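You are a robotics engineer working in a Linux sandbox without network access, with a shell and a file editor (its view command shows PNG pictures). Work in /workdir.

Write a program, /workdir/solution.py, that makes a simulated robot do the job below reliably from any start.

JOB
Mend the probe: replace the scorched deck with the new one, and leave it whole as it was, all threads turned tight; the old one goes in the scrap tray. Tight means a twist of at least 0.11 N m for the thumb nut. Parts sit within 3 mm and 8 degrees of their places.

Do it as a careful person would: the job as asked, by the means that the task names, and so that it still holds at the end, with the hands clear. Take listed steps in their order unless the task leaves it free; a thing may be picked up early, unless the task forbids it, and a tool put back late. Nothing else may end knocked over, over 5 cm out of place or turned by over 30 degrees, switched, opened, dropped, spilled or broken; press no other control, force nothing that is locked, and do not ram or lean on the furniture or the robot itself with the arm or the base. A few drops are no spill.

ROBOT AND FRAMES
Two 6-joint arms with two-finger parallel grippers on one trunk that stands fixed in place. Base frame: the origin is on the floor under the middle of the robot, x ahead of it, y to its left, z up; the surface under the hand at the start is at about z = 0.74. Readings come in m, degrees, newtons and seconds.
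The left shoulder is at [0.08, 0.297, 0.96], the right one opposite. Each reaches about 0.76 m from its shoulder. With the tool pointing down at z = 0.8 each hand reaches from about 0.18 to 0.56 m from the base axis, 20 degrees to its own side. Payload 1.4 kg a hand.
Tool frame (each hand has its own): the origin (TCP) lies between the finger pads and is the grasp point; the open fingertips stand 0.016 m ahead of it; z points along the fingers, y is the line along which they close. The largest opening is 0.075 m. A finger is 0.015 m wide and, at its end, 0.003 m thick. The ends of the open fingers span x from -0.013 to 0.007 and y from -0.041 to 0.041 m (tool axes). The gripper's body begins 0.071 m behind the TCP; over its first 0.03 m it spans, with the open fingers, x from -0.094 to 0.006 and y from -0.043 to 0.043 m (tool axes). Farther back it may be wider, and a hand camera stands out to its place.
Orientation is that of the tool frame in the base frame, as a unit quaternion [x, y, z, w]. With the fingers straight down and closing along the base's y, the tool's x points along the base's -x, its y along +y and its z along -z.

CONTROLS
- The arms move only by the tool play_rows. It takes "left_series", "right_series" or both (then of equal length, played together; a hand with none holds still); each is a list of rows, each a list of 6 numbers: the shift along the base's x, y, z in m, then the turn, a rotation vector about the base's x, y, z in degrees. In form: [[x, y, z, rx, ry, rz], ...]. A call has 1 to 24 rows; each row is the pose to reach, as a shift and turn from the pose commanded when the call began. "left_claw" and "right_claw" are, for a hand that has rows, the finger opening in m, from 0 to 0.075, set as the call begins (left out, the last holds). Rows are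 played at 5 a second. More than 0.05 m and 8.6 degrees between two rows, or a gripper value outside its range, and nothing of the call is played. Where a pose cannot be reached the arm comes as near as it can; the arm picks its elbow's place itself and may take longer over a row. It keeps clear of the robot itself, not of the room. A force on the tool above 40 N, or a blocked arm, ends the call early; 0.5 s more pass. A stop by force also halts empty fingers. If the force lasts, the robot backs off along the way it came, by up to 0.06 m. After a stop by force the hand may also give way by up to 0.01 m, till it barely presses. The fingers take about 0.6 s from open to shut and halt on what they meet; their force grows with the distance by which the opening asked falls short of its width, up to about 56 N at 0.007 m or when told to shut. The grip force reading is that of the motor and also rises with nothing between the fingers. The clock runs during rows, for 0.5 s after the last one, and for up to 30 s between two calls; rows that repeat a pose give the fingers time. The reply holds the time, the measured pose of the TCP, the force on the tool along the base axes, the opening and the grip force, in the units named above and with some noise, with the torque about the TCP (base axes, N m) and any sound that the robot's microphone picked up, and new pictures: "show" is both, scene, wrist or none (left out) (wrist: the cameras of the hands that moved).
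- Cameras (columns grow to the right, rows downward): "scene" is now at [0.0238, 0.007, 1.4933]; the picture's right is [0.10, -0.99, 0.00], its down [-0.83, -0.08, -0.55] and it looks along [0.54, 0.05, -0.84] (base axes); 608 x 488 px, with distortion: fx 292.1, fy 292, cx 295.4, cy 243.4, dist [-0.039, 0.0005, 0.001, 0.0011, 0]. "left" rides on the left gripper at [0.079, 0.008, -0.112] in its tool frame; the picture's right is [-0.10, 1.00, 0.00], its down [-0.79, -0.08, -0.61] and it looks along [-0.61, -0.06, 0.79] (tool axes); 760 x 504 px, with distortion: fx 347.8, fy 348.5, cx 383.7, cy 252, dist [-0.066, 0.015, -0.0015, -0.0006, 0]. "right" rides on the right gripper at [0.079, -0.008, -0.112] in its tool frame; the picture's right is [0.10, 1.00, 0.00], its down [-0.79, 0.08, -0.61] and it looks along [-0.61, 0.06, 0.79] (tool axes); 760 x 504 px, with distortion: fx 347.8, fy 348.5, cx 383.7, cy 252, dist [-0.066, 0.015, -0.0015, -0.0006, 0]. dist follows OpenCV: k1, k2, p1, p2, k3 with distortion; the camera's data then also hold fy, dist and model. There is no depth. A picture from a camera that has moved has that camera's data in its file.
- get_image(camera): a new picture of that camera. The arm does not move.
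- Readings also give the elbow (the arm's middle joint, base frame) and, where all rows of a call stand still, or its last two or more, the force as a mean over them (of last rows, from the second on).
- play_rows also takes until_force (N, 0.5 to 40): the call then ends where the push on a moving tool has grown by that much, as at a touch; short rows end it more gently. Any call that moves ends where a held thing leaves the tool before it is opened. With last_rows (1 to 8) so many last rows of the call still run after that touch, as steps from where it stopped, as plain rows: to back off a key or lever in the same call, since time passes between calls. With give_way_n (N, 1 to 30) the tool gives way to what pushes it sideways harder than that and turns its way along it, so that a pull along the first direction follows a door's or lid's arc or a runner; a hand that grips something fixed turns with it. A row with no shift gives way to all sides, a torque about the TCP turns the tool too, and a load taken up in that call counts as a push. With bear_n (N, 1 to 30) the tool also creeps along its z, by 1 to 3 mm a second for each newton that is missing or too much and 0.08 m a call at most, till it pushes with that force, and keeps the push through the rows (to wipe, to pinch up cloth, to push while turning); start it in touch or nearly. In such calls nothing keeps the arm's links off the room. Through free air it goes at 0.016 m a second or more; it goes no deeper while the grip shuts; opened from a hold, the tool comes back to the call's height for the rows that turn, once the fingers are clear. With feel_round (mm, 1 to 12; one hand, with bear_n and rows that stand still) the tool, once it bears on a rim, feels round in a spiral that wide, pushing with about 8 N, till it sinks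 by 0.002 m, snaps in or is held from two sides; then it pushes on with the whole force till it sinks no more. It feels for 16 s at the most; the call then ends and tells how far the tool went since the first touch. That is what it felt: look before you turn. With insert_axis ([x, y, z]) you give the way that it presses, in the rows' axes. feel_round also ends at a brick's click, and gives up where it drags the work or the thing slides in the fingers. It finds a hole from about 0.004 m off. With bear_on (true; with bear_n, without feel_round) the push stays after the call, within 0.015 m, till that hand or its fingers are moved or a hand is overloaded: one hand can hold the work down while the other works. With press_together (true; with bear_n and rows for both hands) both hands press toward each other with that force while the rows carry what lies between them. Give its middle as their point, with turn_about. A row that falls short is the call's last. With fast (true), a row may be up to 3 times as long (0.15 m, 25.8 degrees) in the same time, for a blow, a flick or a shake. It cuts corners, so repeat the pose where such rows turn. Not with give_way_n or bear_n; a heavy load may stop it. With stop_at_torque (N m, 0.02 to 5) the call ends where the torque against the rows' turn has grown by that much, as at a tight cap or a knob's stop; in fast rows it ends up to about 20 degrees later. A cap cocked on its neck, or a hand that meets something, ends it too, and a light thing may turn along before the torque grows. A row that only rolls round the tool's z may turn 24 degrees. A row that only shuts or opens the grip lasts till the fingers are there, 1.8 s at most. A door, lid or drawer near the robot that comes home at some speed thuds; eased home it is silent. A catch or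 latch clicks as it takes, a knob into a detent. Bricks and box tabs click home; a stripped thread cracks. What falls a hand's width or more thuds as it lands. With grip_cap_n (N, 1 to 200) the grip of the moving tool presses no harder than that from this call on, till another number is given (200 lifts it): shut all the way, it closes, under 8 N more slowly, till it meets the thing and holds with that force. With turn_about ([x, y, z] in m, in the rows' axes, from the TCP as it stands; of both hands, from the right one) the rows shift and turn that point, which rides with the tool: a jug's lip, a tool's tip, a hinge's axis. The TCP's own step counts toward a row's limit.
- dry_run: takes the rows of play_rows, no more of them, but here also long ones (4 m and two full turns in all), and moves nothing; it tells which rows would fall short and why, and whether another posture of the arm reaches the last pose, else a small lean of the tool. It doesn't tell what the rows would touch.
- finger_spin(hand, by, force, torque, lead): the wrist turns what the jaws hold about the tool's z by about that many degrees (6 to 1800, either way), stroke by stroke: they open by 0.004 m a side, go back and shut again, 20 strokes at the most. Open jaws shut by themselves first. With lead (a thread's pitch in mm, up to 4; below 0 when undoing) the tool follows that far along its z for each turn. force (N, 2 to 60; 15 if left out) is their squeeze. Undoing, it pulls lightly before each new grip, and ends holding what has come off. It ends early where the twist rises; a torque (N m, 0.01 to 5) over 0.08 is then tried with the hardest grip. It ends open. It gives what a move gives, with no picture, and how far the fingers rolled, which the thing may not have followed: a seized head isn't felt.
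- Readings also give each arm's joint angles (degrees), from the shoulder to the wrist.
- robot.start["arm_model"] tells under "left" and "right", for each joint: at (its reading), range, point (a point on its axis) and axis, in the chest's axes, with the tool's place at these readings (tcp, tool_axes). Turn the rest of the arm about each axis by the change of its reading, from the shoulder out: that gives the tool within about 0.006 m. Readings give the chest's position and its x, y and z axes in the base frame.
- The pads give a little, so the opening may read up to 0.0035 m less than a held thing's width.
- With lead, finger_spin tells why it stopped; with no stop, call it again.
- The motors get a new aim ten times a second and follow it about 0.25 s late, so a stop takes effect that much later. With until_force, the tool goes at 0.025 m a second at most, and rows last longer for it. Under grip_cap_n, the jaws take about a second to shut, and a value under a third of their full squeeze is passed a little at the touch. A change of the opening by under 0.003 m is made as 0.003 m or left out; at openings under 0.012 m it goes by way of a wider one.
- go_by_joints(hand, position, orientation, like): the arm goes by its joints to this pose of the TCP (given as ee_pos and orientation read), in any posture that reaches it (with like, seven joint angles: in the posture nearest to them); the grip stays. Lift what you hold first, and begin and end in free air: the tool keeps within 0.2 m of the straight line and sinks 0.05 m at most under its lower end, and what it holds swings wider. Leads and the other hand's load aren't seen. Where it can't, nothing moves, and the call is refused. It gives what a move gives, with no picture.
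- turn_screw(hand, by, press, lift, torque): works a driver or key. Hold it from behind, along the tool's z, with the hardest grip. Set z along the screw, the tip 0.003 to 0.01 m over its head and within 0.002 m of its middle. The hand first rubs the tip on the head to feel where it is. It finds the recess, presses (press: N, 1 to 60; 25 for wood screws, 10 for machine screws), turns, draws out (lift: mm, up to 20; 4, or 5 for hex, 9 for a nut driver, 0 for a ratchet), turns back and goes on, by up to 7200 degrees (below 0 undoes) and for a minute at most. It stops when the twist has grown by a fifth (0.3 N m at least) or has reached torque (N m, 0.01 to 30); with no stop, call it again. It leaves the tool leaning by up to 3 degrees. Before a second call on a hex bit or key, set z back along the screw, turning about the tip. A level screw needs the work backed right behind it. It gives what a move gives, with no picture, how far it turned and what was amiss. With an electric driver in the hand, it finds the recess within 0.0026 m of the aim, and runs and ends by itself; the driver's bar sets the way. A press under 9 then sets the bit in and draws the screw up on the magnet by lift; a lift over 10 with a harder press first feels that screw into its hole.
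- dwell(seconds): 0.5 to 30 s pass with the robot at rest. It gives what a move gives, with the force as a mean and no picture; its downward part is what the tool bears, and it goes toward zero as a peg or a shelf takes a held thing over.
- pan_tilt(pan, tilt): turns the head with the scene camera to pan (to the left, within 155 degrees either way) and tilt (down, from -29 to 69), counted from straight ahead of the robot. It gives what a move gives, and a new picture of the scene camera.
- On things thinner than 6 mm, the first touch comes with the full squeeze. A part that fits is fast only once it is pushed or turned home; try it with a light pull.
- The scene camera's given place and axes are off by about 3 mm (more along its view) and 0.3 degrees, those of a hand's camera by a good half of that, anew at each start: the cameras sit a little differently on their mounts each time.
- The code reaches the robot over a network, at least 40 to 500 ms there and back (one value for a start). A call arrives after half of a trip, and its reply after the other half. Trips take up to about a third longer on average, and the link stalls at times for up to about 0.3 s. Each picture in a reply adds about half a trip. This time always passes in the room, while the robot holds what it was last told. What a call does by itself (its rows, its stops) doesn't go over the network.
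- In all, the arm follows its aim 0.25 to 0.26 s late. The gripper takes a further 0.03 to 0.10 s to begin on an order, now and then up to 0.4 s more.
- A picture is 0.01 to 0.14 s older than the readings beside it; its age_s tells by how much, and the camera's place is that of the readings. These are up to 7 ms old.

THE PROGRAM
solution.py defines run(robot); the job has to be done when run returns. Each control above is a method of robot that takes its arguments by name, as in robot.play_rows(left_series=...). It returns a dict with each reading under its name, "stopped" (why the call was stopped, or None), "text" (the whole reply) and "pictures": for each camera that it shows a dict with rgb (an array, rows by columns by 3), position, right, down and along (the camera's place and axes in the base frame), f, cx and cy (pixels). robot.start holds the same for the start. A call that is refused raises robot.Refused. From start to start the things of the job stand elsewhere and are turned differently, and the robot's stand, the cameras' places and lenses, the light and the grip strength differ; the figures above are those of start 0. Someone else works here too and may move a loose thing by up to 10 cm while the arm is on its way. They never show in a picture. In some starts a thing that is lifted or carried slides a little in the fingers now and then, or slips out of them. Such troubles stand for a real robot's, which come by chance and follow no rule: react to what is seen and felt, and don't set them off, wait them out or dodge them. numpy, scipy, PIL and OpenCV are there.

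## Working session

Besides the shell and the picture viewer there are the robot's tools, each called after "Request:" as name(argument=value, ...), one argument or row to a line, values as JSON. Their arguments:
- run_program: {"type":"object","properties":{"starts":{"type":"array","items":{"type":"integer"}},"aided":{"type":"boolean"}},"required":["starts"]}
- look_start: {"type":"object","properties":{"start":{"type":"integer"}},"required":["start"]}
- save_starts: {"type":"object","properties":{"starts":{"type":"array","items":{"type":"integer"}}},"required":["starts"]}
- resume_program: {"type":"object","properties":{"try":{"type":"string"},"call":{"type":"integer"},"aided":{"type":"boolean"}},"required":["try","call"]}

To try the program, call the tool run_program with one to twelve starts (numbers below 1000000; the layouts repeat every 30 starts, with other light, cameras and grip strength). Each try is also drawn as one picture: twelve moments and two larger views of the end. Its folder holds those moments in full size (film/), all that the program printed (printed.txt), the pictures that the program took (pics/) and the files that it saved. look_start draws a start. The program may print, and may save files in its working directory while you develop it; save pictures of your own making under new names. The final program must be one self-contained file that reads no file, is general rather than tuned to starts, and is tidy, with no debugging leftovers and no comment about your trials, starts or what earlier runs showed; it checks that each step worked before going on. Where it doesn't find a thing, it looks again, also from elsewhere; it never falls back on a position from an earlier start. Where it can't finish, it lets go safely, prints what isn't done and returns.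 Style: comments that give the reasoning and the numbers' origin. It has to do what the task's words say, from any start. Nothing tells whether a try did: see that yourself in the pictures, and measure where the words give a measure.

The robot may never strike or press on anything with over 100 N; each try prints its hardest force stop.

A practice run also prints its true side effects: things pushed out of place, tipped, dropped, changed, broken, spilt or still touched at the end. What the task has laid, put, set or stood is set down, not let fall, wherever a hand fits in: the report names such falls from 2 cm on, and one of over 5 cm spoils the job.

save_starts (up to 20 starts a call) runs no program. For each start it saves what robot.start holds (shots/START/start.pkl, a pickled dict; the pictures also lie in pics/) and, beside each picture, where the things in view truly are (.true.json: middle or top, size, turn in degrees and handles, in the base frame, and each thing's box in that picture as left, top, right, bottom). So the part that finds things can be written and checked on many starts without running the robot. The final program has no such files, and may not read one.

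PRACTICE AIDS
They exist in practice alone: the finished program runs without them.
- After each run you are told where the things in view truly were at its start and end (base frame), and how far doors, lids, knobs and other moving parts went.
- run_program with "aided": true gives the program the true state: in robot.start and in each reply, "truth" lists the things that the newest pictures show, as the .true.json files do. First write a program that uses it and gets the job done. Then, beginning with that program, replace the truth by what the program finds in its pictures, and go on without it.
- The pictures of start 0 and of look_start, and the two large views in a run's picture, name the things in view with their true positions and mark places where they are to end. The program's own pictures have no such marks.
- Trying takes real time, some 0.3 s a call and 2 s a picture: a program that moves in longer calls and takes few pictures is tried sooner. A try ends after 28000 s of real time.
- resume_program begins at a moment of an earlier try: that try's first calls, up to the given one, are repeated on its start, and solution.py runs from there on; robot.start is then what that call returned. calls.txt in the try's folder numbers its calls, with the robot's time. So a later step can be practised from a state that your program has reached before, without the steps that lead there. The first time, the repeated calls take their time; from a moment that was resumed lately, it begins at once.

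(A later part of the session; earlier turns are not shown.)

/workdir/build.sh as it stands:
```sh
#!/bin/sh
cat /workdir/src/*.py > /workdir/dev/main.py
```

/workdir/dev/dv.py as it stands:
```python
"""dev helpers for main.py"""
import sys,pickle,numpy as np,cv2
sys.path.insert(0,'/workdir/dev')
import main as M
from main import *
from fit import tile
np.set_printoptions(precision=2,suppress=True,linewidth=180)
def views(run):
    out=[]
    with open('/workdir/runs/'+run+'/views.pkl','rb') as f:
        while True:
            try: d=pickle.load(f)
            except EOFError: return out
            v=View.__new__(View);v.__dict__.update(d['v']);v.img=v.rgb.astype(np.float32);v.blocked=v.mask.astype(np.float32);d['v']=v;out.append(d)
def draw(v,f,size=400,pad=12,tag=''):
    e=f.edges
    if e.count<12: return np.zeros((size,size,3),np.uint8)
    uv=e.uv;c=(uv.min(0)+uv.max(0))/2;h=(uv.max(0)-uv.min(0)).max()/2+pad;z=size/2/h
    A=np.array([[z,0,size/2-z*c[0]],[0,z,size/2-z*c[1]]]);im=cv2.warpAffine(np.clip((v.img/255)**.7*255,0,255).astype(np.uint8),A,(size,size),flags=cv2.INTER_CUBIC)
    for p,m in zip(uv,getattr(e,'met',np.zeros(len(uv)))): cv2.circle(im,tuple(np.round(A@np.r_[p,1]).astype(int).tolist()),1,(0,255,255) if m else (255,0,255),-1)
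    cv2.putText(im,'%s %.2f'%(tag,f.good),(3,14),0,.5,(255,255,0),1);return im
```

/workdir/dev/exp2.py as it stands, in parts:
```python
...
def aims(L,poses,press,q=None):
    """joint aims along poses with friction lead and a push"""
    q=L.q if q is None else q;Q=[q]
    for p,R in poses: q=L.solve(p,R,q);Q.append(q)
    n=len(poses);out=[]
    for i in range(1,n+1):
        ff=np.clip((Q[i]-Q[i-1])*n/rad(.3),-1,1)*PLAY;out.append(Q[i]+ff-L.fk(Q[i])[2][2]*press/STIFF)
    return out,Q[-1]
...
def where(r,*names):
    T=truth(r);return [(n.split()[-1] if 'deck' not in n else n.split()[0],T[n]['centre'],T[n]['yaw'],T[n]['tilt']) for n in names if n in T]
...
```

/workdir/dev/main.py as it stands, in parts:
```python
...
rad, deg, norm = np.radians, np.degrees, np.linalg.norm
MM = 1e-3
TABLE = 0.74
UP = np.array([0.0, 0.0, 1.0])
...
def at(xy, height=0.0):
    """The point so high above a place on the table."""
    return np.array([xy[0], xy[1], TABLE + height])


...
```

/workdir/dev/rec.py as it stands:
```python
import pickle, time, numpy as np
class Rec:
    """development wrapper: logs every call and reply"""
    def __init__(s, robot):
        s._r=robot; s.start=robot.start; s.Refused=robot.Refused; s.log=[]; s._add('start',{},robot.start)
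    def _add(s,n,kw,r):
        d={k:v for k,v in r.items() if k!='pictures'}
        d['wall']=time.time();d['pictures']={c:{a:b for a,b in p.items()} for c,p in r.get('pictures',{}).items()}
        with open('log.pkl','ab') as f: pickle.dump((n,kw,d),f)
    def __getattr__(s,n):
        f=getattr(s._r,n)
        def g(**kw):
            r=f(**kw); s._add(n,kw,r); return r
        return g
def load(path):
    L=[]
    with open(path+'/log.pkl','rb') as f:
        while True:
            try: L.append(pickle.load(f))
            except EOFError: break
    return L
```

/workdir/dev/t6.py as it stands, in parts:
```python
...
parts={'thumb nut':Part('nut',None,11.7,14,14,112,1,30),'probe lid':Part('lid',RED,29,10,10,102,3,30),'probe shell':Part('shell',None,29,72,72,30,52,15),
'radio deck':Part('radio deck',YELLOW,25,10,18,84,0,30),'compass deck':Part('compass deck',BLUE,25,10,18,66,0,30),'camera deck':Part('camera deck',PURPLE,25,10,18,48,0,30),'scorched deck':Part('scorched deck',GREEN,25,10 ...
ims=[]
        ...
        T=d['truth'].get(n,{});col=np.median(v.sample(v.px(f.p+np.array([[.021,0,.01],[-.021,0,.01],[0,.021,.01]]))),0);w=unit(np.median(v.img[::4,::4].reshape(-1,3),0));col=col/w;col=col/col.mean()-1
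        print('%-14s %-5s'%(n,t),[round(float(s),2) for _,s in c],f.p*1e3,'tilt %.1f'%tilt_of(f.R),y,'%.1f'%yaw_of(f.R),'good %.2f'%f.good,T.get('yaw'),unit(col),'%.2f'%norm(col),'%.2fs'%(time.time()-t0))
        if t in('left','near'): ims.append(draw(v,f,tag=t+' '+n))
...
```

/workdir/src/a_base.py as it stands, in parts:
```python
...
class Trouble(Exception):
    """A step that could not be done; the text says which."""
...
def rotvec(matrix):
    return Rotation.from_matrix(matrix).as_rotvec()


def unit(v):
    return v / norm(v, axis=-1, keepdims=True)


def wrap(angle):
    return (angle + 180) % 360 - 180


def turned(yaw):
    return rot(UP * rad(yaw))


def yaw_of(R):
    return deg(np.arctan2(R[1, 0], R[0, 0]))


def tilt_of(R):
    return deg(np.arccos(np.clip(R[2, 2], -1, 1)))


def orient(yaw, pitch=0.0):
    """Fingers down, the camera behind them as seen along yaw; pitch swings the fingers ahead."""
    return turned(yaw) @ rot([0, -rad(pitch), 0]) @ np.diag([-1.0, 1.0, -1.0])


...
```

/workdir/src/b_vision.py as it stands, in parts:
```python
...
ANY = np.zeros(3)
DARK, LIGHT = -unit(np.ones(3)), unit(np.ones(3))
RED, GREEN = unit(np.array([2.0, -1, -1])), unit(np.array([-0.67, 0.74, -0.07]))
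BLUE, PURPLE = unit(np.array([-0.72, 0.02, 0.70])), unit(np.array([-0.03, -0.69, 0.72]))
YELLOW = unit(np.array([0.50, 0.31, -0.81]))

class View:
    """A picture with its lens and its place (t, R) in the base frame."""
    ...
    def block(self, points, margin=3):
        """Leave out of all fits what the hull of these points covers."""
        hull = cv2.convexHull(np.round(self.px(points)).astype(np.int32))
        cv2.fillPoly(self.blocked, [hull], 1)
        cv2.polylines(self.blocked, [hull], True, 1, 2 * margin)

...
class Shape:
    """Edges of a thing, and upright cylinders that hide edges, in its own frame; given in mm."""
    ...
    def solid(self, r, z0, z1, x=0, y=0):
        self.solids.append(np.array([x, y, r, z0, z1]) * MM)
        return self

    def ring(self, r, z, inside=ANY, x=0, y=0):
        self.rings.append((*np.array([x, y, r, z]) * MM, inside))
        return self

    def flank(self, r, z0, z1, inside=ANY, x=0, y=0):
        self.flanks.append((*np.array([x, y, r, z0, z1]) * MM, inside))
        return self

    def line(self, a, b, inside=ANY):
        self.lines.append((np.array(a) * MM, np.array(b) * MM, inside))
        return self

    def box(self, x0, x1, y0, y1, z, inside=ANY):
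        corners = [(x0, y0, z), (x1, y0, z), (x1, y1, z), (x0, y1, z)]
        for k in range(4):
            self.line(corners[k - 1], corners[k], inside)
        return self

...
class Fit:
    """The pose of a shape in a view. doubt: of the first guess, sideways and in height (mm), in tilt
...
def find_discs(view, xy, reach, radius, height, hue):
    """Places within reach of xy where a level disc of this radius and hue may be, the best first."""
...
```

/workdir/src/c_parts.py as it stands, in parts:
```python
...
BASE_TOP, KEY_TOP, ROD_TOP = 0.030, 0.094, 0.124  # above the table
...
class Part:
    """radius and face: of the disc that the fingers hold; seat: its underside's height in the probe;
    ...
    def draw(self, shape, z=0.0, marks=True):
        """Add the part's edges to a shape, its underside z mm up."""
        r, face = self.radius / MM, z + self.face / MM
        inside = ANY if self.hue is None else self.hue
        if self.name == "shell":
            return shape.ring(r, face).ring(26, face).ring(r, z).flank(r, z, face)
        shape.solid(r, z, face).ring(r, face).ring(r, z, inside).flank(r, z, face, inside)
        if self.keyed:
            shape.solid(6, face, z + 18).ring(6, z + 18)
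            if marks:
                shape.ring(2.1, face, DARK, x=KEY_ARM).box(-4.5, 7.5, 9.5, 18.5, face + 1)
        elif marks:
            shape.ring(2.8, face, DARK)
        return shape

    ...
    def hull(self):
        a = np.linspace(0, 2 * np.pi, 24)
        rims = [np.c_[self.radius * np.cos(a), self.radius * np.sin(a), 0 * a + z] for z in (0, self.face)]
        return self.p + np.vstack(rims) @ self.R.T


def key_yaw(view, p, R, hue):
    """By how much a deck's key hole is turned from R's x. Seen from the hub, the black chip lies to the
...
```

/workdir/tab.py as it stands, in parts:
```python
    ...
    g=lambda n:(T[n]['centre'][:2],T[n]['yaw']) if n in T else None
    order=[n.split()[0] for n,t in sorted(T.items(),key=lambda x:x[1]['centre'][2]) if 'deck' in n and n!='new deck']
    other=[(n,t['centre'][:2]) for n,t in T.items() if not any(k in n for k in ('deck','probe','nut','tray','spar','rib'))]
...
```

View /workdir/pics/a.png

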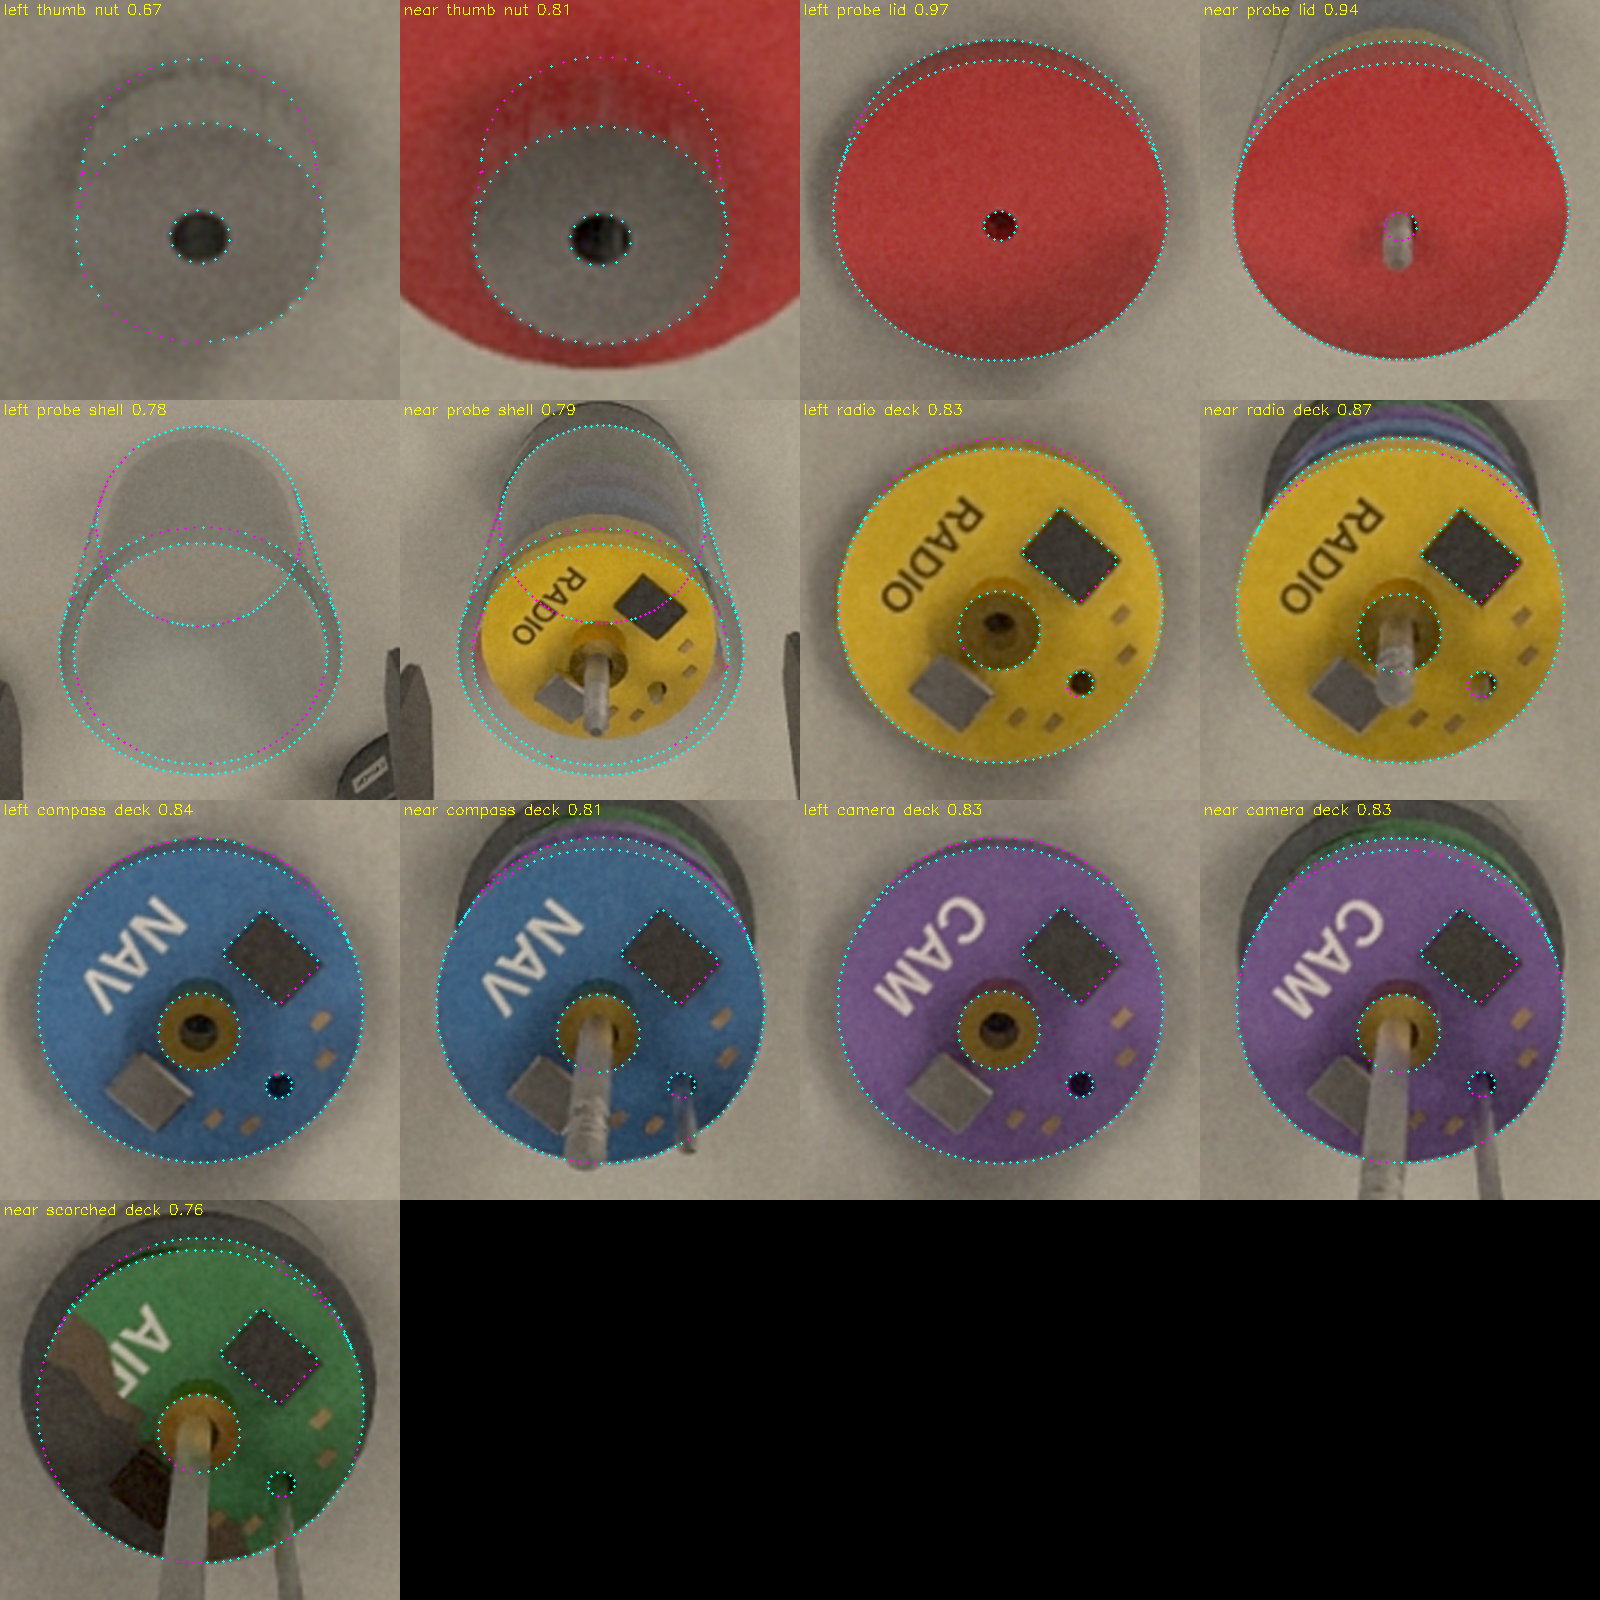

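```bash
cd /workdir && cat > src/d_arm.py <<'E'

# ---------------------------------------------------------------------------------------------
# An arm: joint-space aims that allow for friction, and a model of where the tool truly is
# ---------------------------------------------------------------------------------------------

JOINTS = [0, 1, 3, 4, 5, 6]  # of the seven angles read, the third never moves
# Measured in free air: by how much each joint stops short of its aim, and N m per radian of lag.
LAG = rad([0.2, 0.75, 0.5, 0.55, 0.45, 0.4])
STIFFNESS = np.array([80.0, 80, 80, 10, 10, 10])
# A finger's outline as the hand's camera sees it: tool x, outward from the pad, tool z.
FINGER = MM * np.array([(6.7, 22.2, -47.9), (6.6, 7.2, -11.8), (6.5, 2.4, 15.5), (5.8, 0, 15.6),
                        (-4.4, 0, 15.6), (-16.6, 0, 2.1), (-34.5, 1, -17.8)])


class Arm:
    def __init__(self, robot, side):
        self.robot, self.side = robot, side
        model, chest = robot.start["arm_model"][side], np.array(robot.start["chest position"])
        self.q0, self.range = rad(np.array(model["at"])[JOINTS]), rad(np.array(model["range"])[JOINTS])
        self.points, self.axes = np.array(model["point"])[JOINTS] + chest, unit(np.array(model["axis"])[JOINTS])
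        self.p0 = np.array(model["tcp"]) + chest
        self.R0 = Rotation.from_matrix(np.array(model["tool_axes"]).T).as_matrix()
        self.shoulder = self.points[0, :2]
        # What the readings miss: six joint offsets and the sag of three joints; then the place of the
        # thing being watched. A Kalman filter learns them from things that stand upright on the table.
        self.x = np.zeros(11)
        self.P = np.diag(np.r_[rad([1.5, 1, 1, 1.5, 1.5, 2, 0.3, 0.3, 0.7]), 0, 0] ** 2)
        self.watched, self.views_learnt = None, 0
        self.held = self.in_hand = None
        self.read(robot.start)
        self.aim, self.aim_known = self.q.copy(), False
        view = View(robot.start["pictures"][side])
        self.eye_R, self.eye_t = self.R.T @ view.R, self.R.T @ (view.t - self.p)

    def forward(self, q):
        """Tool position, orientation and Jacobian."""
        R, t, axes, points = np.eye(3), np.zeros(3), [], []
        for axis, point, turn in zip(self.axes, self.points, rot(self.axes * (q - self.q0)[:, None])):
            axes.append(R @ axis)
            points.append(R @ point + t)
            t, R = t + R @ (point - turn @ point), R @ turn
        p = R @ self.p0 + t
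        return p, R @ self.R0, np.vstack([np.cross(axes, p - np.array(points)).T, np.transpose(axes)])

    def error_terms(self, q):
        """How the nine unknowns bend the joints; sag grows with the lever that gravity has."""
        terms = np.eye(6, 9)
        terms[1:4, 6:] = np.diag(self.forward(q)[2][2, 1:4] / 0.3)
        return terms

    def true_pose(self, q):
        return self.forward(q + self.error_terms(q) @ self.x[:9])

    def solve(self, p, R, q=None):
        """The readings at which the tool truly has this pose, or None if it is out of reach."""
        if q is None:
            bearing = self.bearing(p)
            q = rad([-bearing, 25, 110, 45, 90, np.clip(wrap(yaw_of(R) - 180 - bearing), -110, 110)])
        for _ in range(25):
            p1, R1, J = self.forward(q)
            miss = np.r_[p - p1, rotvec(R @ R1.T)]
            if np.abs(miss).max() < 1e-5:
                q = q - self.error_terms(q) @ self.x[:9]
                # The elbow stays bent by 20 degrees, and 2 degrees are left for the lead of the aims.
                free = (q > self.range[:, 0] + rad(2)).all() and (q < self.range[:, 1] - rad(2)).all()
                return q if free and q[2] > rad(20) else None
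            step = np.linalg.solve(J.T @ J + 1e-6 * np.eye(6), J.T @ miss)
            q = q + step * min(1, 0.4 / np.abs(step).max())
        return None

    def bearing(self, xy):
        return deg(np.arctan2(*(xy[:2] - self.shoulder)[::-1]))

    def read(self, reply):
        """Joint angles come to 0.1 degree and the TCP to 0.1 mm; the two together give finer angles."""
        get = lambda name: np.array(reply[f"{self.side}_{name}"])
        q = rad(get("joint angles")[JOINTS])
        p, R, J = self.forward(q)
        turn = rotvec(Rotation.from_quat(get("orientation")).as_matrix() @ R.T)
        self.q = q + np.linalg.lstsq(np.vstack([J[:3] / 5e-5, J[3:] / 6e-4, np.eye(6) / 5e-4]),
                                     np.r_[(get("ee_pos") - p) / 5e-5, turn / 6e-4, np.zeros(6)], rcond=None)[0]
        self.opening, self.force, self.torque = float(get("opening")), get("force"), get("ft_torque")
        self.p, self.R, self.J = self.true_pose(self.q)
        self.reply = reply

    def jump(self, q):
        """In free air only. go_by_joints takes an absolute pose, so after it the aim is known again."""
        p, R, _ = self.forward(q)
        self.read(self.robot.go_by_joints(hand=self.side, position=p.tolist(),
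                                          orientation=Rotation.from_matrix(R).as_quat().tolist()))
        self.aim, self.aim_known = q, True

    def play(self, aims, opening=None, squeeze=None, fast=False, look=False):
        """Pass through these joint aims, a row or more for each. With look, return the camera's view."""
        limit = np.array([0.05, rad(8.6)]) * (2.9 if fast else 0.97)
        rows, last = [], self.aim
        for aim in list(aims) + [aims[-1]] * look:  # a still row lets the arm settle for the picture
            aim = np.clip(aim, self.range[:, 0] + rad(0.5), self.range[:, 1] - rad(0.5))
            (p0, R0, _), (p1, R1, _) = self.forward(last), self.forward(aim)
            n = int(max(np.array([norm(p1 - p0), norm(rotvec(R1 @ R0.T))]) / limit)) + 1
            rows += [last + (aim - last) * k / n for k in range(1, n + 1)]
            last = aim
        while rows:
            batch, rows = rows[:24], rows[24:]
            p0, R0, _ = self.forward(self.aim)
            series = [np.r_[p - p0, deg(rotvec(R @ R0.T))].tolist() for p, R, _ in map(self.forward, batch)]
            options = {f"{self.side}_claw": opening, "grip_cap_n": squeeze, "fast": fast or None,
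                       "show": "wrist" if look and not rows else None}
            self.read(self.robot.play_rows(**{f"{self.side}_series": series},
                                           **{k: v for k, v in options.items() if v is not None}))
            self.aim = batch[-1]
            if self.reply["stopped"]:
                # The force reading is the motors' own, so it tells how far the aim now lies from the arm.
                self.aim = self.q - self.J.T @ np.r_[self.force, self.torque] / STIFFNESS
                self.aim_known = False
                raise Trouble(f"the {self.side} arm was stopped: {self.reply['stopped']}")
        return self.view(self.reply) if look else None

    def lead(self, path, press=0.0):
        """Aims for a path of joint angles: ahead by the lag of each joint that moves, and by what
        the joints must yield for a push of so many newtons straight down."""
        n = len(path) - 1
        return [b + np.clip((b - a) * n / rad(0.3), -1, 1) * LAG - self.forward(b)[2][2] * press / STIFFNESS
                for a, b in zip(path, path[1:])]

    def path(self, poses, start=None):
        path = [self.q if start is None else start]
        for p, R in poses:
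            path.append(self.solve(p, R, path[-1]))
            if path[-1] is None:
                raise Trouble(f"{np.round(p, 3)} is out of the {self.side} arm's reach")
        return path

    def go(self, p, R=None, step=0.02, press=0.0, **options):
        """Move the tool along a straight line, so far in each row."""
        turn = rotvec((self.R if R is None else R) @ self.R.T)
        n = int(max(norm(p - self.p) / step, norm(turn) / rad(7))) + 1
        poses = [(self.p + (p - self.p) * k / n, rot(turn * k / n) @ self.R) for k in range(1, n + 1)]
        return self.play(self.lead(self.path(poses), press), **options)

    def settle(self, p, R, side=0.001, height=0.0015, tries=5):
        """The joints stick and slip, so that a move lands about 1 mm off at random and a move of that
        size does nothing. Come in anew, from above and aside, until one lands well."""
        shift = np.zeros(3)
        for k in range(tries):
            miss = p - self.p
            if norm(miss[:2]) < side and abs(miss[2]) < height:
                return
            way = []
            if norm(miss) < 0.006:
                across = R[:, 1] * np.sign(miss @ R[:, 1]) * (abs(miss @ R[:, 1]) > 0.6 * side)
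                way = [(p + 0.007 * UP - 0.003 * across, R)] * 2
                shift += 0.5 * miss * (k > 0)
            start = way[0][0] if way else self.p
            n = int(norm(p - start) / 0.008) + 2
            way += [(start + (p + shift - start) * i / n, R) for i in range(1, n + 1)]
            self.play(self.lead(self.path(way)))

    def hold(self, rows=1, **options):
        return self.play([self.aim] * rows, **options)

    def relax(self, rows=1, **options):
        """Aim where the arm is, so that it pushes on nothing."""
        return self.play([self.q] * rows, **options)

    def view(self, reply):
        view = View(reply["pictures"][self.side])
        view.R, view.t = self.R @ self.eye_R, self.p + self.R @ self.eye_t
        for sign in (1, -1):
            finger = np.vstack([FINGER, MM * np.array([(7, 30, -62), (7, 2, -62), (-70, 2, -60)])])
            corners = self.p + ((finger + [0, self.opening / 2, 0]) * [1, sign, 1]) @ self.R.T
            view.block(corners[1:7])
            view.block(corners[[0, 1, 6, 7, 8, 9]])
        view.blocked[345:] = 1  # from this row on the gripper's body fills the picture
        return view

    def find_own_camera(self):
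        """The camera sits up to a few mm from where it is said to; the fingers' outline shows where."""
        view = self.hold(look=True)
        view.blocked[:] = 0
        shape = Shape()
        for sign in (1, -1):
            corners = (FINGER + [0, self.opening / 2, 0]) * [1, sign, 1] / MM
            for a, b in zip(corners, corners[1:]):
                shape.line(*(a, b)[::sign], DARK)
        fit = Fit(view, shape, self.p, self.R, (3, 3, 0.01, 0.01), (16, 5))
        if fit.good > 0.6:
            self.eye_t = self.eye_t - self.R.T @ (fit.p - self.p)
        return fit.good > 0.6

    def learn(self, view, fit, thing, height=0.0):
        """The fit is of a thing that stands upright, so high over the table, and has not moved since
        it became the watched one. Correct the model by it, and the view and the fit to match."""
        if thing is not self.watched:
            self.watched, self.x[9:] = thing, fit.p[:2]
            self.P[9:], self.P[:, 9:] = 0, 0
            self.P[9, 9] = self.P[10, 10] = 0.02 ** 2
        moves = np.vstack([self.J[:3] + np.cross(self.J[3:].T, fit.p - self.p).T, self.J[3:5]])
        H = np.c_[moves @ self.error_terms(self.q), -np.eye(5, 2)]
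        miss = np.r_[at(self.x[9:], height) - fit.p, np.cross(fit.R[:, 2], UP)[:2]]
        # Noise: the fit's (neighbouring edge points err alike, hence the 9), backlash, and the model's.
        noise = (np.linalg.inv(fit.edges.information / 9 + np.diag([0.05 ** -2] * 3 + [0.3 ** -2] * 3))[:5, :5]
                 + moves @ np.diag(rad([0.1, 0.07, 0.05, 0.06, 0.1, 0.12]) ** 2) @ moves.T
                 + np.diag(np.r_[0.3 * MM, 0.3 * MM, 0.8 * MM, rad([0.1, 0.1])] ** 2))
        S = H @ self.P @ H.T + noise
        self.surprise = miss @ np.linalg.solve(S, miss)
        if self.surprise > 30:  # five standard deviations: the thing has moved or does not stand upright
            self.watched = None
            return
        gain = self.P @ H.T @ np.linalg.inv(S)
        self.x, self.P = self.x + gain @ miss, self.P - gain @ S @ gain.T
        self.views_learnt += 1
        p, R = self.p, self.R
        self.p, self.R, self.J = self.true_pose(self.q)
        for posed, place in ((view, "t"), (fit, "p")):
            setattr(posed, place, self.p + self.R @ R.T @ (getattr(posed, place) - p))
            posed.R = self.R @ R.T @ posed.R

E
python - <<'E'
import pickle
d=pickle.load(open('/workdir/shots/26/start.pkl','rb'))
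print([k for k in d]); print(d['chest position'], d['chest axes'])
import glob
for s in (0,5,9,17,33):
    d=pickle.load(open('/workdir/shots/%d/start.pkl'%s,'rb')); print(d['chest position'], d['chest axes'],d['head pan, tilt'])
E
```

```text
['stopped', 'text', 'time_s', 'left_ee_pos', 'left_orientation', 'left_force', 'left_ft_torque', 'left_opening', 'left_grasp_force', 'left_joint angles', 'left_elbow', 'right_ee_pos', 'right_orientation', 'right_force', 'right_ft_torque', 'right_opening', 'right_grasp_force', 'right_joint angles', 'right_elbow', 'chest position', 'chest axes', 'head pan, tilt', 'pictures', 'arm_model']
[-0.0001, -0.0, 0.9601] [[1.0, -0.0004, 0.0], [0.0004, 1.0, 0.0], [0.0, 0.0, 1.0]]
[-0.0001, -0.0001, 0.96] [[1.0, -0.0004, 0.0], [0.0004, 1.0, 0.0], [0.0, 0.0, 1.0]] [5.7, 56.8]
[-0.0, 0.0, 0.9599] [[1.0, 0.0, 0.0], [0.0, 1.0, 0.0], [0.0, 0.0, 1.0]] [12.0, 51.4]
[-0.0, 0.0, 0.96] [[1.0, -0.0004, 0.0], [0.0004, 1.0, 0.0], [0.0, 0.0, 1.0]] [-8.5, 43.4]
[-0.0, -0.0, 0.96] [[1.0, -0.0004, 0.0], [0.0004, 1.0, 0.0], [0.0, 0.0, 1.0]] [-5.0, 58.5]
[0.0001, 0.0001, 0.96] [[1.0, -0.0004, 0.0], [0.0004, 1.0, 0.0], [0.0, 0.0, 1.0]] [1.2, 60.0]
```

```bash
cd /workdir && python - <<'E'
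import re
s=open('src/d_arm.py').read()
s=s.replace("""            bearing = self.bearing(p)
            q = rad([-bearing, 25, 110, 45, 90, np.clip(wrap(yaw_of(R) - 180 - bearing), -110, 110)])
""","""            bearing, mirror = self.bearing(p), np.sign(self.axes[0, 2])
            roll = np.clip(wrap(yaw_of(R) - 180 - bearing), -110, 110)
            q = rad([mirror * bearing, 25, 110, 45, 90, -mirror * roll])
""")
s=s.replace("""    def hold(self, rows=1""","""    def over(self, p, R, height):
        \"\"\"Joint angles for the tool so high over p, drawn back toward the shoulder as far as reach demands.\"\"\"
        inward = unit(np.r_[self.shoulder - p[:2], 0])
        for back in np.arange(0, 0.16, 0.015):
            q = self.solve(np.r_[p[:2], max(p[2], height)] + back * inward, R)
            if q is not None:
                return q
        raise Trouble(f"{np.round(p, 3)} is out of the {self.side} arm's reach")

    def travel(self, p, R, height, **options):
        \"\"\"Up to this height, across by the joints (which meets no limit on the way), and down to p.\"\"\"
        if self.p[2] < height - 0.005:
            self.go(*self.true_pose(self.over(self.p, self.R, height))[:2], step=0.03)
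        if not self.aim_known:
            self.jump(self.q)
        end = self.over(p, R, height)
        p1, R1, _ = self.true_pose(end)
        n = int(max(norm(p1 - self.p) / 0.035, np.abs(end - self.q).max() / rad(7))) + 1
        path = [self.q + (end - self.q) * k / n for k in range(n + 1)]
        aims = self.lead(path)
        if norm(p - p1) > 0.002:
            n = int(norm(p - p1) / 0.025) + 1
            aims += [end] + self.lead(self.path([(p1 + (p - p1) * k / n, R) for k in range(1, n + 1)], end))
        return self.play(aims, **options)

    def hold(self, rows=1""")
open('src/d_arm.py','w').write(s)
s=open('src/c_parts.py').read()
s=s.replace("""        inside = ANY if self.hue is None else self.hue
""","").replace(".ring(r, z, inside).flank(r, z, face, inside)",".ring(r, z).flank(r, z, face)").replace("box(-4.5, 7.5, 9.5, 18.5, face + 1)","box(-4.2, 7.8, 9.4, 18.4, face + 1.4)")
open('src/c_parts.py','w').write(s)
s=open('src/b_vision.py').read()
s=s.replace("unit(np.array([-0.67, 0.74, -0.07]))","unit(np.array([-0.55, 0.80, -0.25]))").replace("unit(np.array([-0.72, 0.02, 0.70])), unit(np.array([-0.03, -0.69, 0.72]))","unit(np.array([-0.65, -0.10, 0.75])), unit(np.array([-0.14, -0.63, 0.77]))").replace("[0.50, 0.31, -0.81]","[0.54, 0.26, -0.80]")
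open('src/b_vision.py','w').write(s)
E
cat > src/e_job.py <<'E'

# ---------------------------------------------------------------------------------------------
# The job
# ---------------------------------------------------------------------------------------------

def log(*a):
    print(*a, flush=True)


class Job:
    def __init__(self, robot):
        self.robot = robot
        self.arms = [Arm(robot, "left"), Arm(robot, "right")]
        self.old = Part("scorched deck", GREEN, 25, 10, 18, 30, 2, 30)
        self.new = Part("new deck", GREEN, 25, 10, 18, 30, 2, 30)
        self.decks = [Part("camera deck", PURPLE, 25, 10, 18, 48, 2, 30),
                      Part("compass deck", BLUE, 25, 10, 18, 66, 2, 30),
                      Part("radio deck", YELLOW, 25, 10, 18, 84, 2, 30)]
        self.shell = Part("shell", None, 29, 72, 72, 30, 50, 15)
        self.lid = Part("lid", RED, 29, 10, 10, 102, 2.5, 30)
        self.nut = Part("nut", None, 11.7, 14, 14, 117, 1.5, 30)
        self.stack = [self.old, *self.decks, self.shell, self.lid, self.nut]
        self.base = self.key = None

    def stack_shape(self):
        shape = Shape().solid(29, 0, 30).ring(29, 0, DARK).flank(29, 0, 30, DARK)
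        if self.lid in self.stack:
            return self.lid.draw(shape.solid(29, 30, 102), 102, marks=False)
        if self.shell in self.stack:
            return shape.solid(29, 30, 84).ring(25, 94).ring(6, 102).flank(2.5, 102, 120)
        for deck in self.stack:
            deck.draw(shape, deck.seat / MM, marks=False)
        return shape.ring(29, 30).flank(2.5, 30 + 18 * len(self.stack), 120)

    def see_stack(self, arm, view, doubt=(3, 1.5, 0.3, 1)):
        fit = Fit(view, self.stack_shape(), self.base, np.eye(3), doubt)
        log("   stack", fit.p * 1e3, "tilt %.2f good %.2f share %.2f" % (tilt_of(fit.R), fit.good, fit.edges.share))
        if fit.good < 0.4:
            raise Trouble("the probe is not where it stood")
        self.base = at(fit.p)
        return fit

    def see_held(self, arm, view):
        part = arm.held
        p, R = arm.p + arm.R @ arm.in_hand[0], arm.R @ arm.in_hand[1]
        fit = Fit(view, part.shape, p, R, (2, 2, 1, 2))
        log("   held", (fit.p - p) * 1e3, deg(rotvec(fit.R @ R.T)), "good %.2f" % fit.good)
        if fit.good < 0.4:
            raise Trouble(f"the {part.name} is not in the fingers")
        part.p, part.R = fit.p, fit.R
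        arm.in_hand = arm.R.T @ (fit.p - arm.p), arm.R.T @ fit.R
        if part is not self.shell:
            view.block(part.hull())

    def see_part(self, arm, view, part, height=0.0):
        found = find_discs(view, part.p, 0.02, part.radius, height + part.face, part.hue)
        if not found:
            raise Trouble(f"the {part.name} is not in sight")
        fit = Fit(view, part.draw(Shape(), marks=not part.keyed), found[0][0] + height * UP, np.eye(3), (3, 2, 0.5, 1))
        if part.keyed:
            R = fit.R @ turned(key_yaw(view, fit.p, fit.R, part.hue))
            fit = Fit(view, part.shape, fit.p, R, (1, 1, 0.5, 3), (3,))
        part.p, part.R = fit.p, turned(yaw_of(fit.R))
        log("  ", part.name, fit.p * 1e3, "yaw %.1f tilt %.1f good %.2f" % (yaw_of(fit.R), tilt_of(fit.R), fit.good))
        return fit

    @staticmethod
    def grip_point(part, R):
        """Where the TCP must be for the pads to meet the part's rim just above the fingertips."""
        pad = MM * np.array([-4 * R[2, 0], 0, 11.5])
        lowest = (FINGER[2:5] * [1, 0, 1] @ R[2]).min()
        return np.r_[part.p[:2] - (R @ pad)[:2], part.p[2] + part.grip - lowest]

    @staticmethod
    def tool_pose(arm, p, yaw):
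        """The tool's pose that puts the held part upright at p, turned to this yaw."""
        R = turned(yaw) @ arm.in_hand[1].T
        return p - R @ arm.in_hand[0], R

    def safe_height(self, arm):
        hang = 0.016 if arm.held is None else max(0.016, arm.in_hand[0][2] + 0.005)
        return TABLE + 0.131 + 0.02 + hang

    def pick(self, arm, part, R):
        height = part.seat if part in self.stack else 0.0
        opening = min(2 * part.radius + 0.02, 0.075)
        p = self.grip_point(part, R)
        view = arm.travel(np.r_[p[:2], max(p[2] + 0.04, TABLE + 0.15 * (height > 0))], R, self.safe_height(arm), opening=opening, look=True)
        self.see_part(arm, view, part, height)
        view = arm.go(self.grip_point(part, R) + 0.018 * UP, R, look=True)
        self.see_part(arm, view, part, height)
        p = self.grip_point(part, R)
        arm.settle(p, R, 0.0013)
        arm.in_hand = arm.R.T @ (part.p - arm.p), arm.R.T @ part.R
        view = arm.relax(5, opening=0.0, squeeze=part.squeeze, look=True)
        log("   shut", (p - arm.p) * 1e3, arm.opening)
        if abs(arm.opening - 2 * part.radius + 0.001) > 0.003:
            raise Trouble(f"the fingers missed the {part.name}")
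        arm.held = part
        self.see_held(arm, view)

    def release(self, arm):
        arm.relax(3, opening=min(2 * arm.held.radius + 0.016, 0.075))
        arm.held = None

    def place(self, arm, xy, yaw, floor=0.0):
        part = arm.held
        p, R = self.tool_pose(arm, at(xy, floor), yaw)
        self.see_held(arm, arm.travel(p + 0.015 * UP, R, self.safe_height(arm), look=True))
        p, R = self.tool_pose(arm, at(xy, floor), yaw)
        arm.go(p - 0.003 * UP, R, step=0.006)
        log("   down", (arm.p - p) * 1e3, arm.force)
        part.p = arm.p + arm.R @ arm.in_hand[0]
        self.release(arm)
        self.see_part(arm, arm.go(arm.p + 0.035 * UP, look=True), part, floor)

    def lower(self, arm, height, yaw, step=0.005):
        """Lower the held part down the probe's axis; by how much it stays above that height."""
        p, R = self.tool_pose(arm, at(self.base, height), yaw)
        arm.go(p, R, step=step)
        log("   lower %.0f yaw %.0f" % (height * 1e3, yaw), (arm.p - p) * 1e3, arm.force)
        return arm.p[2] - p[2]

    def put_on(self, arm, yaw):
        part = arm.held
        mouth = self.decks[-1].seat + self.decks[-1].face if part is self.shell else ROD_TOP
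        p, R = self.tool_pose(arm, at(self.base, ROD_TOP + 0.02), yaw)
        view = arm.travel(p, R, self.safe_height(arm), look=True)
        for attempt in range(8):
            self.see_held(arm, view)
            self.see_stack(arm, view)
            for _ in range(3):
                p, R = self.tool_pose(arm, at(self.base, mouth + 0.003), yaw)
                arm.settle(p, R, 0.0008)
                view = arm.hold(look=True)
                self.see_held(arm, view)
                self.see_stack(arm, view)
                log("   off", (part.p - at(self.base, mouth)) * 1e3)
                if norm((part.p - self.base)[:2]) < 0.001:
                    break
            if self.lower(arm, mouth - 0.007, yaw) < 0.003:
                break
            view = arm.go(p + 0.008 * UP, R, look=True)
        else:
            raise Trouble(f"the {part.name} does not go on")
        if part.keyed:
            for turn in (0, 4, -4, 8, -8):
                self.lower(arm, KEY_TOP + 0.003, yaw + turn, 0.008)
                if self.lower(arm, KEY_TOP - 0.007, yaw + turn) < 0.003:
                    yaw += turn
                    break
            else:
                raise Trouble(f"the {part.name} does not take the key rod")
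        height = (arm.p + arm.R @ arm.in_hand[0])[2] - TABLE
        for level in np.linspace(height, part.seat - 0.003, int((height - part.seat) / 0.015) + 2)[1:]:
            short = self.lower(arm, level, yaw, 0.006)
            if short > 0.006:
                raise Trouble(f"the {part.name} sticks")
        part.p = arm.p + arm.R @ arm.in_hand[0]
        self.release(arm)
        self.stack.append(part)
        view = arm.go(np.r_[arm.p[:2], max(TABLE + 0.15, arm.p[2] + 0.03)], look=True)
        self.see_part(arm, view, part, part.seat)
        self.see_stack(arm, view)
        if part.keyed:
            self.key = yaw_of(part.R)
E
./build.sh
cat >> dev/dv.py <<'E'
from rec import Rec
class Robot(Rec):
    def __getattr__(s,n):
        g=Rec.__getattr__(s,n)
        def h(**kw):
            r=g(**kw);s.calls=s.__dict__.get('calls',0)+1;s.last=r
            ex=[l[:150] for l in r.get('text','').split('\n') if l and not l.startswith(('left','right','chest','head','time_s'))]
            if ex and n=='play_rows' and any('picture' not in e.lower() for e in ex): print('   !!',ex)
            return r
        return h
def where(r,*names):
    T={t['name']:t for t in r.get('truth',[]) if 'centre' in t}
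    return [(n,t['centre'],t['yaw'],t['tilt']) for n,t in T.items() if any(k in n for k in names)]
def dump(job,name,calls0=0):
    rb=job.robot;job.robot=None
    for a in job.arms: a.robot=None;a.reply={k:v for k,v in a.reply.items() if k!='pictures'}
    pickle.dump(job,open('/workdir/dev/st_'+name+'.pkl','wb'));job.robot=rb
    for a in job.arms: a.robot=rb
    print('## state',name,'at call',calls0+rb.calls,'t',rb.last.get('time_s'),flush=True)
def undump(robot,name):
    job=pickle.load(open('/workdir/dev/st_'+name+'.pkl','rb'));job.robot=robot
    for a in job.arms: a.robot=robot
    return job
E
cat > solution.py <<'E'
import sys; sys.path.insert(0,'/workdir/dev')
from dv import *
def run(robot):
    robot=Robot(robot);r0=robot.start;robot.start=pickle.load(open('/workdir/shots/26/start.pkl','rb'))
    J=Job(robot);d=pickle.load(open('/workdir/dev/s26c.pkl','rb'));A=J.arms[0];J.arms[1].read(r0)
    A.x[:9]=d['x'][:9];A.P[:9,:9]=d['P'][:9,:9];A.eye_t,A.eye_R,A.aim,A.aim_known=d['tc'],d['Rc'],d['qc'],True;A.read(r0)
    J.base=at([.3665,.2105]);J.stack=[];J.key=43.5
    for P,xy in zip([*J.decks,J.shell,J.lid,J.nut,J.new],[(.2427,.24),(.415,.360),(.333,.391),(.2675,.14),(.258,.42),(.258,.331),(.316,.05)]): P.p=at(xy)
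    J.old.p=np.r_[.3665,.2105,A.p[2]-d['h']];A.held=J.old;A.in_hand=A.R.T@(J.old.p-A.p),A.R.T@turned(43.5)
    J.see_held(A,A.hold(look=True))
    J.place(A,(.44,.08),43.5);dump(J,'26_old',174)
    def w(*n): print(where(robot.last,'base',*n))
    J.new.R=turned(80);y=36.5
    for P,pitch in ((J.new,-12),*[(k,-12) for k in J.decks],(J.shell,0),(J.lid,0),(J.nut,0)):
        print(P.name,'t',robot.last['time_s'])
        J.pick(A,P,orient(y/2 if P is J.new else 0,pitch));J.put_on(A,J.key if P.keyed else 0);w(P.name);dump(J,'26_'+P.name.split()[0],174)
E
```

```text
(no output)
```

Request:
resume_program(
  try="013_start26",
  call=174,
  aided=true,
)

```text
start 26: the program crashed; ended at 233 s after 1 calls; force stops 0; side effects: none; picture: runs/014_start26/film.png
truly, at the start (base frame, m): probe base middle [0.373, 0.215, 0.802], turned -48.0 degrees; new deck middle [0.322, 0.053, 0.749], turned -10.0 degrees; camera deck middle [0.373, 0.215, 0.797], turned -48.0 degrees; compass deck middle [0.373, 0.215, 0.815], turned -48.0 degrees; radio deck middle [0.373, 0.215, 0.833], turned -48.0 degrees; probe shell middle [0.373, 0.215, 0.806], turned -48.0 degrees; probe lid middle [0.373, 0.215, 0.847], turned -48.0 degrees; thumb nut middle [0.373, 0.215, 0.859], turned -48.0 degrees; scorched deck middle [0.373, 0.215, 0.779], turned -48.0 degrees; scrap tray top [0.55, 0.01, 0.744], turned -90.0 degrees; scrap tray middle [0.55, 0.01, 0.752], turned -90.0 degrees; main spar middle [0.54, 0.497, 0.759], turned 0.0 degrees; rear spar middle [0.54, 0.533, 0.758], turned 0.0 degrees; spar rest middle [0.54, 0.515, 0.747], turned 0.0 degrees; servo rib middle [0.468, 0.594, 0.761], turned -90.0 degrees
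truly, at the end (base frame, m): probe base middle [0.371, 0.214, 0.802], turned -45.0 degrees; new deck middle [0.322, 0.053, 0.749], turned -10.0 degrees; camera deck middle [0.371, 0.215, 0.797], turned -45.0 degrees; compass deck middle [0.419, 0.362, 0.749], turned -47.0 degrees; radio deck middle [0.338, 0.393, 0.749], turned -45.0 degrees; probe shell middle [0.271, 0.144, 0.776], turned -45.0 degrees; probe lid middle [0.262, 0.423, 0.745], turned -45.0 degrees; thumb nut middle [0.262, 0.334, 0.747], turned 64.0 degrees; scorched deck middle [0.371, 0.215, 0.779], turned -45.0 degrees; scrap tray top [0.55, 0.01, 0.744], turned -90.0 degrees; scrap tray middle [0.55, 0.01, 0.752], turned -90.0 degrees; main spar middle [0.54, 0.497, 0.759], turned 0.0 degrees; leaflet middle [0.737, 0.247, 0.873], turned -87.0 degrees; rear spar middle [0.54, 0.533, 0.758], turned 0.0 degrees; spar rest middle [0.54, 0.515, 0.747], turned 0.0 degrees
   held [ 2.07 -2.55  0.8 ] [ 0.07 -0.05 -0.19] good 0.21
Traceback (most recent call last):
  File "solution.py", line 10, in run
    J.see_held(A,A.hold(look=True))
    ~~~~~~~~~~^^^^^^^^^^^^^^^^^^^^^
  File "/workdir/dev/main.py", line 652, in see_held
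    raise Trouble(f"the {part.name} is not in the fingers")
main.Trouble: the scorched deck is not in the fingers
```

```bash
cd /workdir; d=$(ls -d runs/*|tail -1); echo $d; wc -l $d/printed.txt; cut -c1-160 $d/printed.txt | head -120
```

```text
runs/014_start26
12 runs/014_start26/printed.txt
   held [ 2.07 -2.55  0.8 ] [ 0.07 -0.05 -0.19] good 0.21
Traceback (most recent call last):
  File "solution.py", line 10, in run
    J.see_held(A,A.hold(look=True))
    ~~~~~~~~~~^^^^^^^^^^^^^^^^^^^^^
  File "/workdir/dev/main.py", line 652, in see_held
    raise Trouble(f"the {part.name} is not in the fingers")
main.Trouble: the scorched deck is not in the fingers
```

```bash
cd /workdir && head -2 runs/013_start26/calls.txt; tail -2 runs/013_start26/calls.txt; sed -i 's/,174)/,216)/g' solution.py
```

```text
1 1.4 s go_by_joints
2 2.3 s go_by_joints
215 271.1 s play_rows
216 271.2 s get_image
```

Request:
resume_program(
  try="013_start26",
  call=215,
  aided=true,
)

```text
start 26: the program ran to its end; ended at 489 s after 148 calls; force stops 0; side effects: none; picture: runs/015_start26/film.png
truly, at the start (base frame, m): probe base middle [0.373, 0.215, 0.802], turned -48.0 degrees; new deck middle [0.322, 0.053, 0.749], turned -10.0 degrees; camera deck middle [0.373, 0.215, 0.797], turned -48.0 degrees; compass deck middle [0.373, 0.215, 0.815], turned -48.0 degrees; radio deck middle [0.373, 0.215, 0.833], turned -48.0 degrees; probe shell middle [0.373, 0.215, 0.806], turned -48.0 degrees; probe lid middle [0.373, 0.215, 0.847], turned -48.0 degrees; thumb nut middle [0.373, 0.215, 0.859], turned -48.0 degrees; scorched deck middle [0.373, 0.215, 0.779], turned -48.0 degrees; scrap tray top [0.55, 0.01, 0.744], turned -90.0 degrees; scrap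 tray middle [0.55, 0.01, 0.752], turned -90.0 degrees; main spar middle [0.54, 0.497, 0.759], turned 0.0 degrees; rear spar middle [0.54, 0.533, 0.758], turned 0.0 degrees; spar rest middle [0.54, 0.515, 0.747], turned 0.0 degrees; servo rib middle [0.468, 0.594, 0.761], turned -90.0 degrees
truly, at the end (base frame, m): probe base middle [0.371, 0.214, 0.802], turned -45.0 degrees; new deck middle [0.37, 0.215, 0.779], turned -46.0 degrees; camera deck middle [0.37, 0.215, 0.797], turned -46.0 degrees; compass deck middle [0.37, 0.215, 0.815], turned -46.0 degrees; radio deck middle [0.37, 0.215, 0.833], turned -46.0 degrees; probe shell middle [0.37, 0.215, 0.806], turned -45.0 degrees; probe lid middle [0.37, 0.214, 0.847], turned -45.0 degrees; thumb nut middle [0.371, 0.214, 0.864], turned 64.0 degrees; scorched deck middle [0.446, 0.087, 0.749], turned -46.0 degrees; scrap tray top [0.55, 0.01, 0.744], turned -90.0 degrees; scrap tray middle [0.55, 0.01, 0.752], turned -90.0 degrees; main spar middle [0.54, 0.497, 0.759], turned 0.0 degrees; leaflet middle [0.737, 0.247, 0.873], turned -87.0 degrees; rear spar middle [0.54, 0.533, 0.758], turned 0.0 degrees; spar rest middle [0.54, 0.515, 0.747], turned 0.0 degrees
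1 -0.06] [-0.01 -0.05 -0.  ] good 0.68
   stack [367.76 210.13 739.68] tilt 0.18 good 0.79 share 1.00
   off [-0.09  0.87  1.21]
   lower 87 yaw 0 [-0.17  1.1  -2.3 ] [-0.4  0.1  0.3]
   lower 70 yaw 0 [-0.32  1.09 -1.37] [-0.3  0.3  0.3]
   lower 56 yaw 0 [-0.27  0.9   0.03] [ 0.5 -0.1  3.7]
   lower 41 yaw 0 [-0.37  0.88 -2.92] [ 0.7 -0.3  0.4]
   lower 27 yaw 0 [-0.79  0.85  2.56] [ 2.6 -0.4  6.4]
   shell [366.59 211.71 770.74] yaw 0.0 tilt 0.1 good 0.74
   stack [367.43 210.97 739.68] tilt 0.23 good 0.81 share 1.00
[('probe base', [0.37, 0.215, 0.802], -45.0, 0), ('probe shell', [0.37, 0.216, 0.806], -45.0, 0)]
## state 26_shell at call 331 t 439.7
lid t 439.7
   lid [258.29 420.78 740.12] yaw 0.0 tilt 0.2 good 0.96
   lid [258.07 421.25 740.36] yaw 0.0 tilt 0.4 good 0.95
   shut [0.83 0.14 0.9 ] 0.0571
   held [-0.24 -0.27 -0.04] [ 0.57  0.26 -0.  ] good 0.99
   held [ 0.06  0.   -0.13] [ 0.01 -0.02  0.  ] good 0.97
   stack [367.87 210.51 740.37] tilt 0.21 good 0.76 share 0.54
   held [-0.01 -0.01  0.02] [-0.04  0.04  0.  ] good 0.98
   stack [367.87 210.17 740.68] tilt 0.24 good 0.67 share 0.49
   off [-0.23  1.19  3.12]
   held [-0.02  0.02  0.03] [-0.    0.03 -0.  ] good 0.97
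   stack [367.85 210.06 740.09] tilt 0.10 good 0.67 share 0.50
   off [ 0.26 -0.71  2.24]
   lower 117 yaw 0 [ 0.42  0.9  -1.97] [0.9 0.  0.7]
   lower 99 yaw 0 [0.35 0.32 2.24] [ 1.  -0.5  5.9]
   lid [367.6  211.04 842.03] yaw 0.0 tilt 0.2 good 0.92
   stack [367.38 211.44 740.03] tilt 0.25 good 0.89 share 1.00
[('probe base', [0.37, 0.215, 0.802], -45.0, 0), ('probe lid', [0.37, 0.214, 0.847], -45.0, 0)]
## state 26_lid at call 350 t 468.0
nut t 468.0
   nut [258.04 331.2  740.75] yaw 0.0 tilt 0.0 good 0.69
   nut [257.96 331.36 741.26] yaw -0.0 tilt 0.1 good 0.71
   shut [-0.27 -1.05  1.04] 0.0228
   held [0.06 0.64 0.56] [ 0.02  0.35 -0.  ] good 0.88
   held [ 0.    0.09 -0.1 ] [ 0.12  0.11 -0.  ] good 0.72
   stack [368.09 210.25 739.36] tilt 0.24 good 0.86 share 0.86
   held [ 0.01  0.02 -0.04] [-0.01  0.16 -0.  ] good 0.73
   stack [367.88 210.37 739.39] tilt 0.23 good 0.87 share 0.84
   off [-0.22 -0.72  1.34]
   lower 117 yaw 0 [ 0.52  0.71 -0.24] [0.1 0.3 3.6]
   lower 114 yaw 0 [ 0.3  -0.27  2.85] [ 1.5 -1.7  6.7]
   nut [367.68 210.62 858.12] yaw 0.0 tilt 0.0 good 0.77
   stack [367.92 210.78 740.03] tilt 0.20 good 0.89 share 0.95
[('probe base', [0.371, 0.214, 0.802], -45.0, 0), ('thumb nut', [0.371, 0.214, 0.864], 64.0, 0)]
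## state 26_nut at call 364 t 488.5
```

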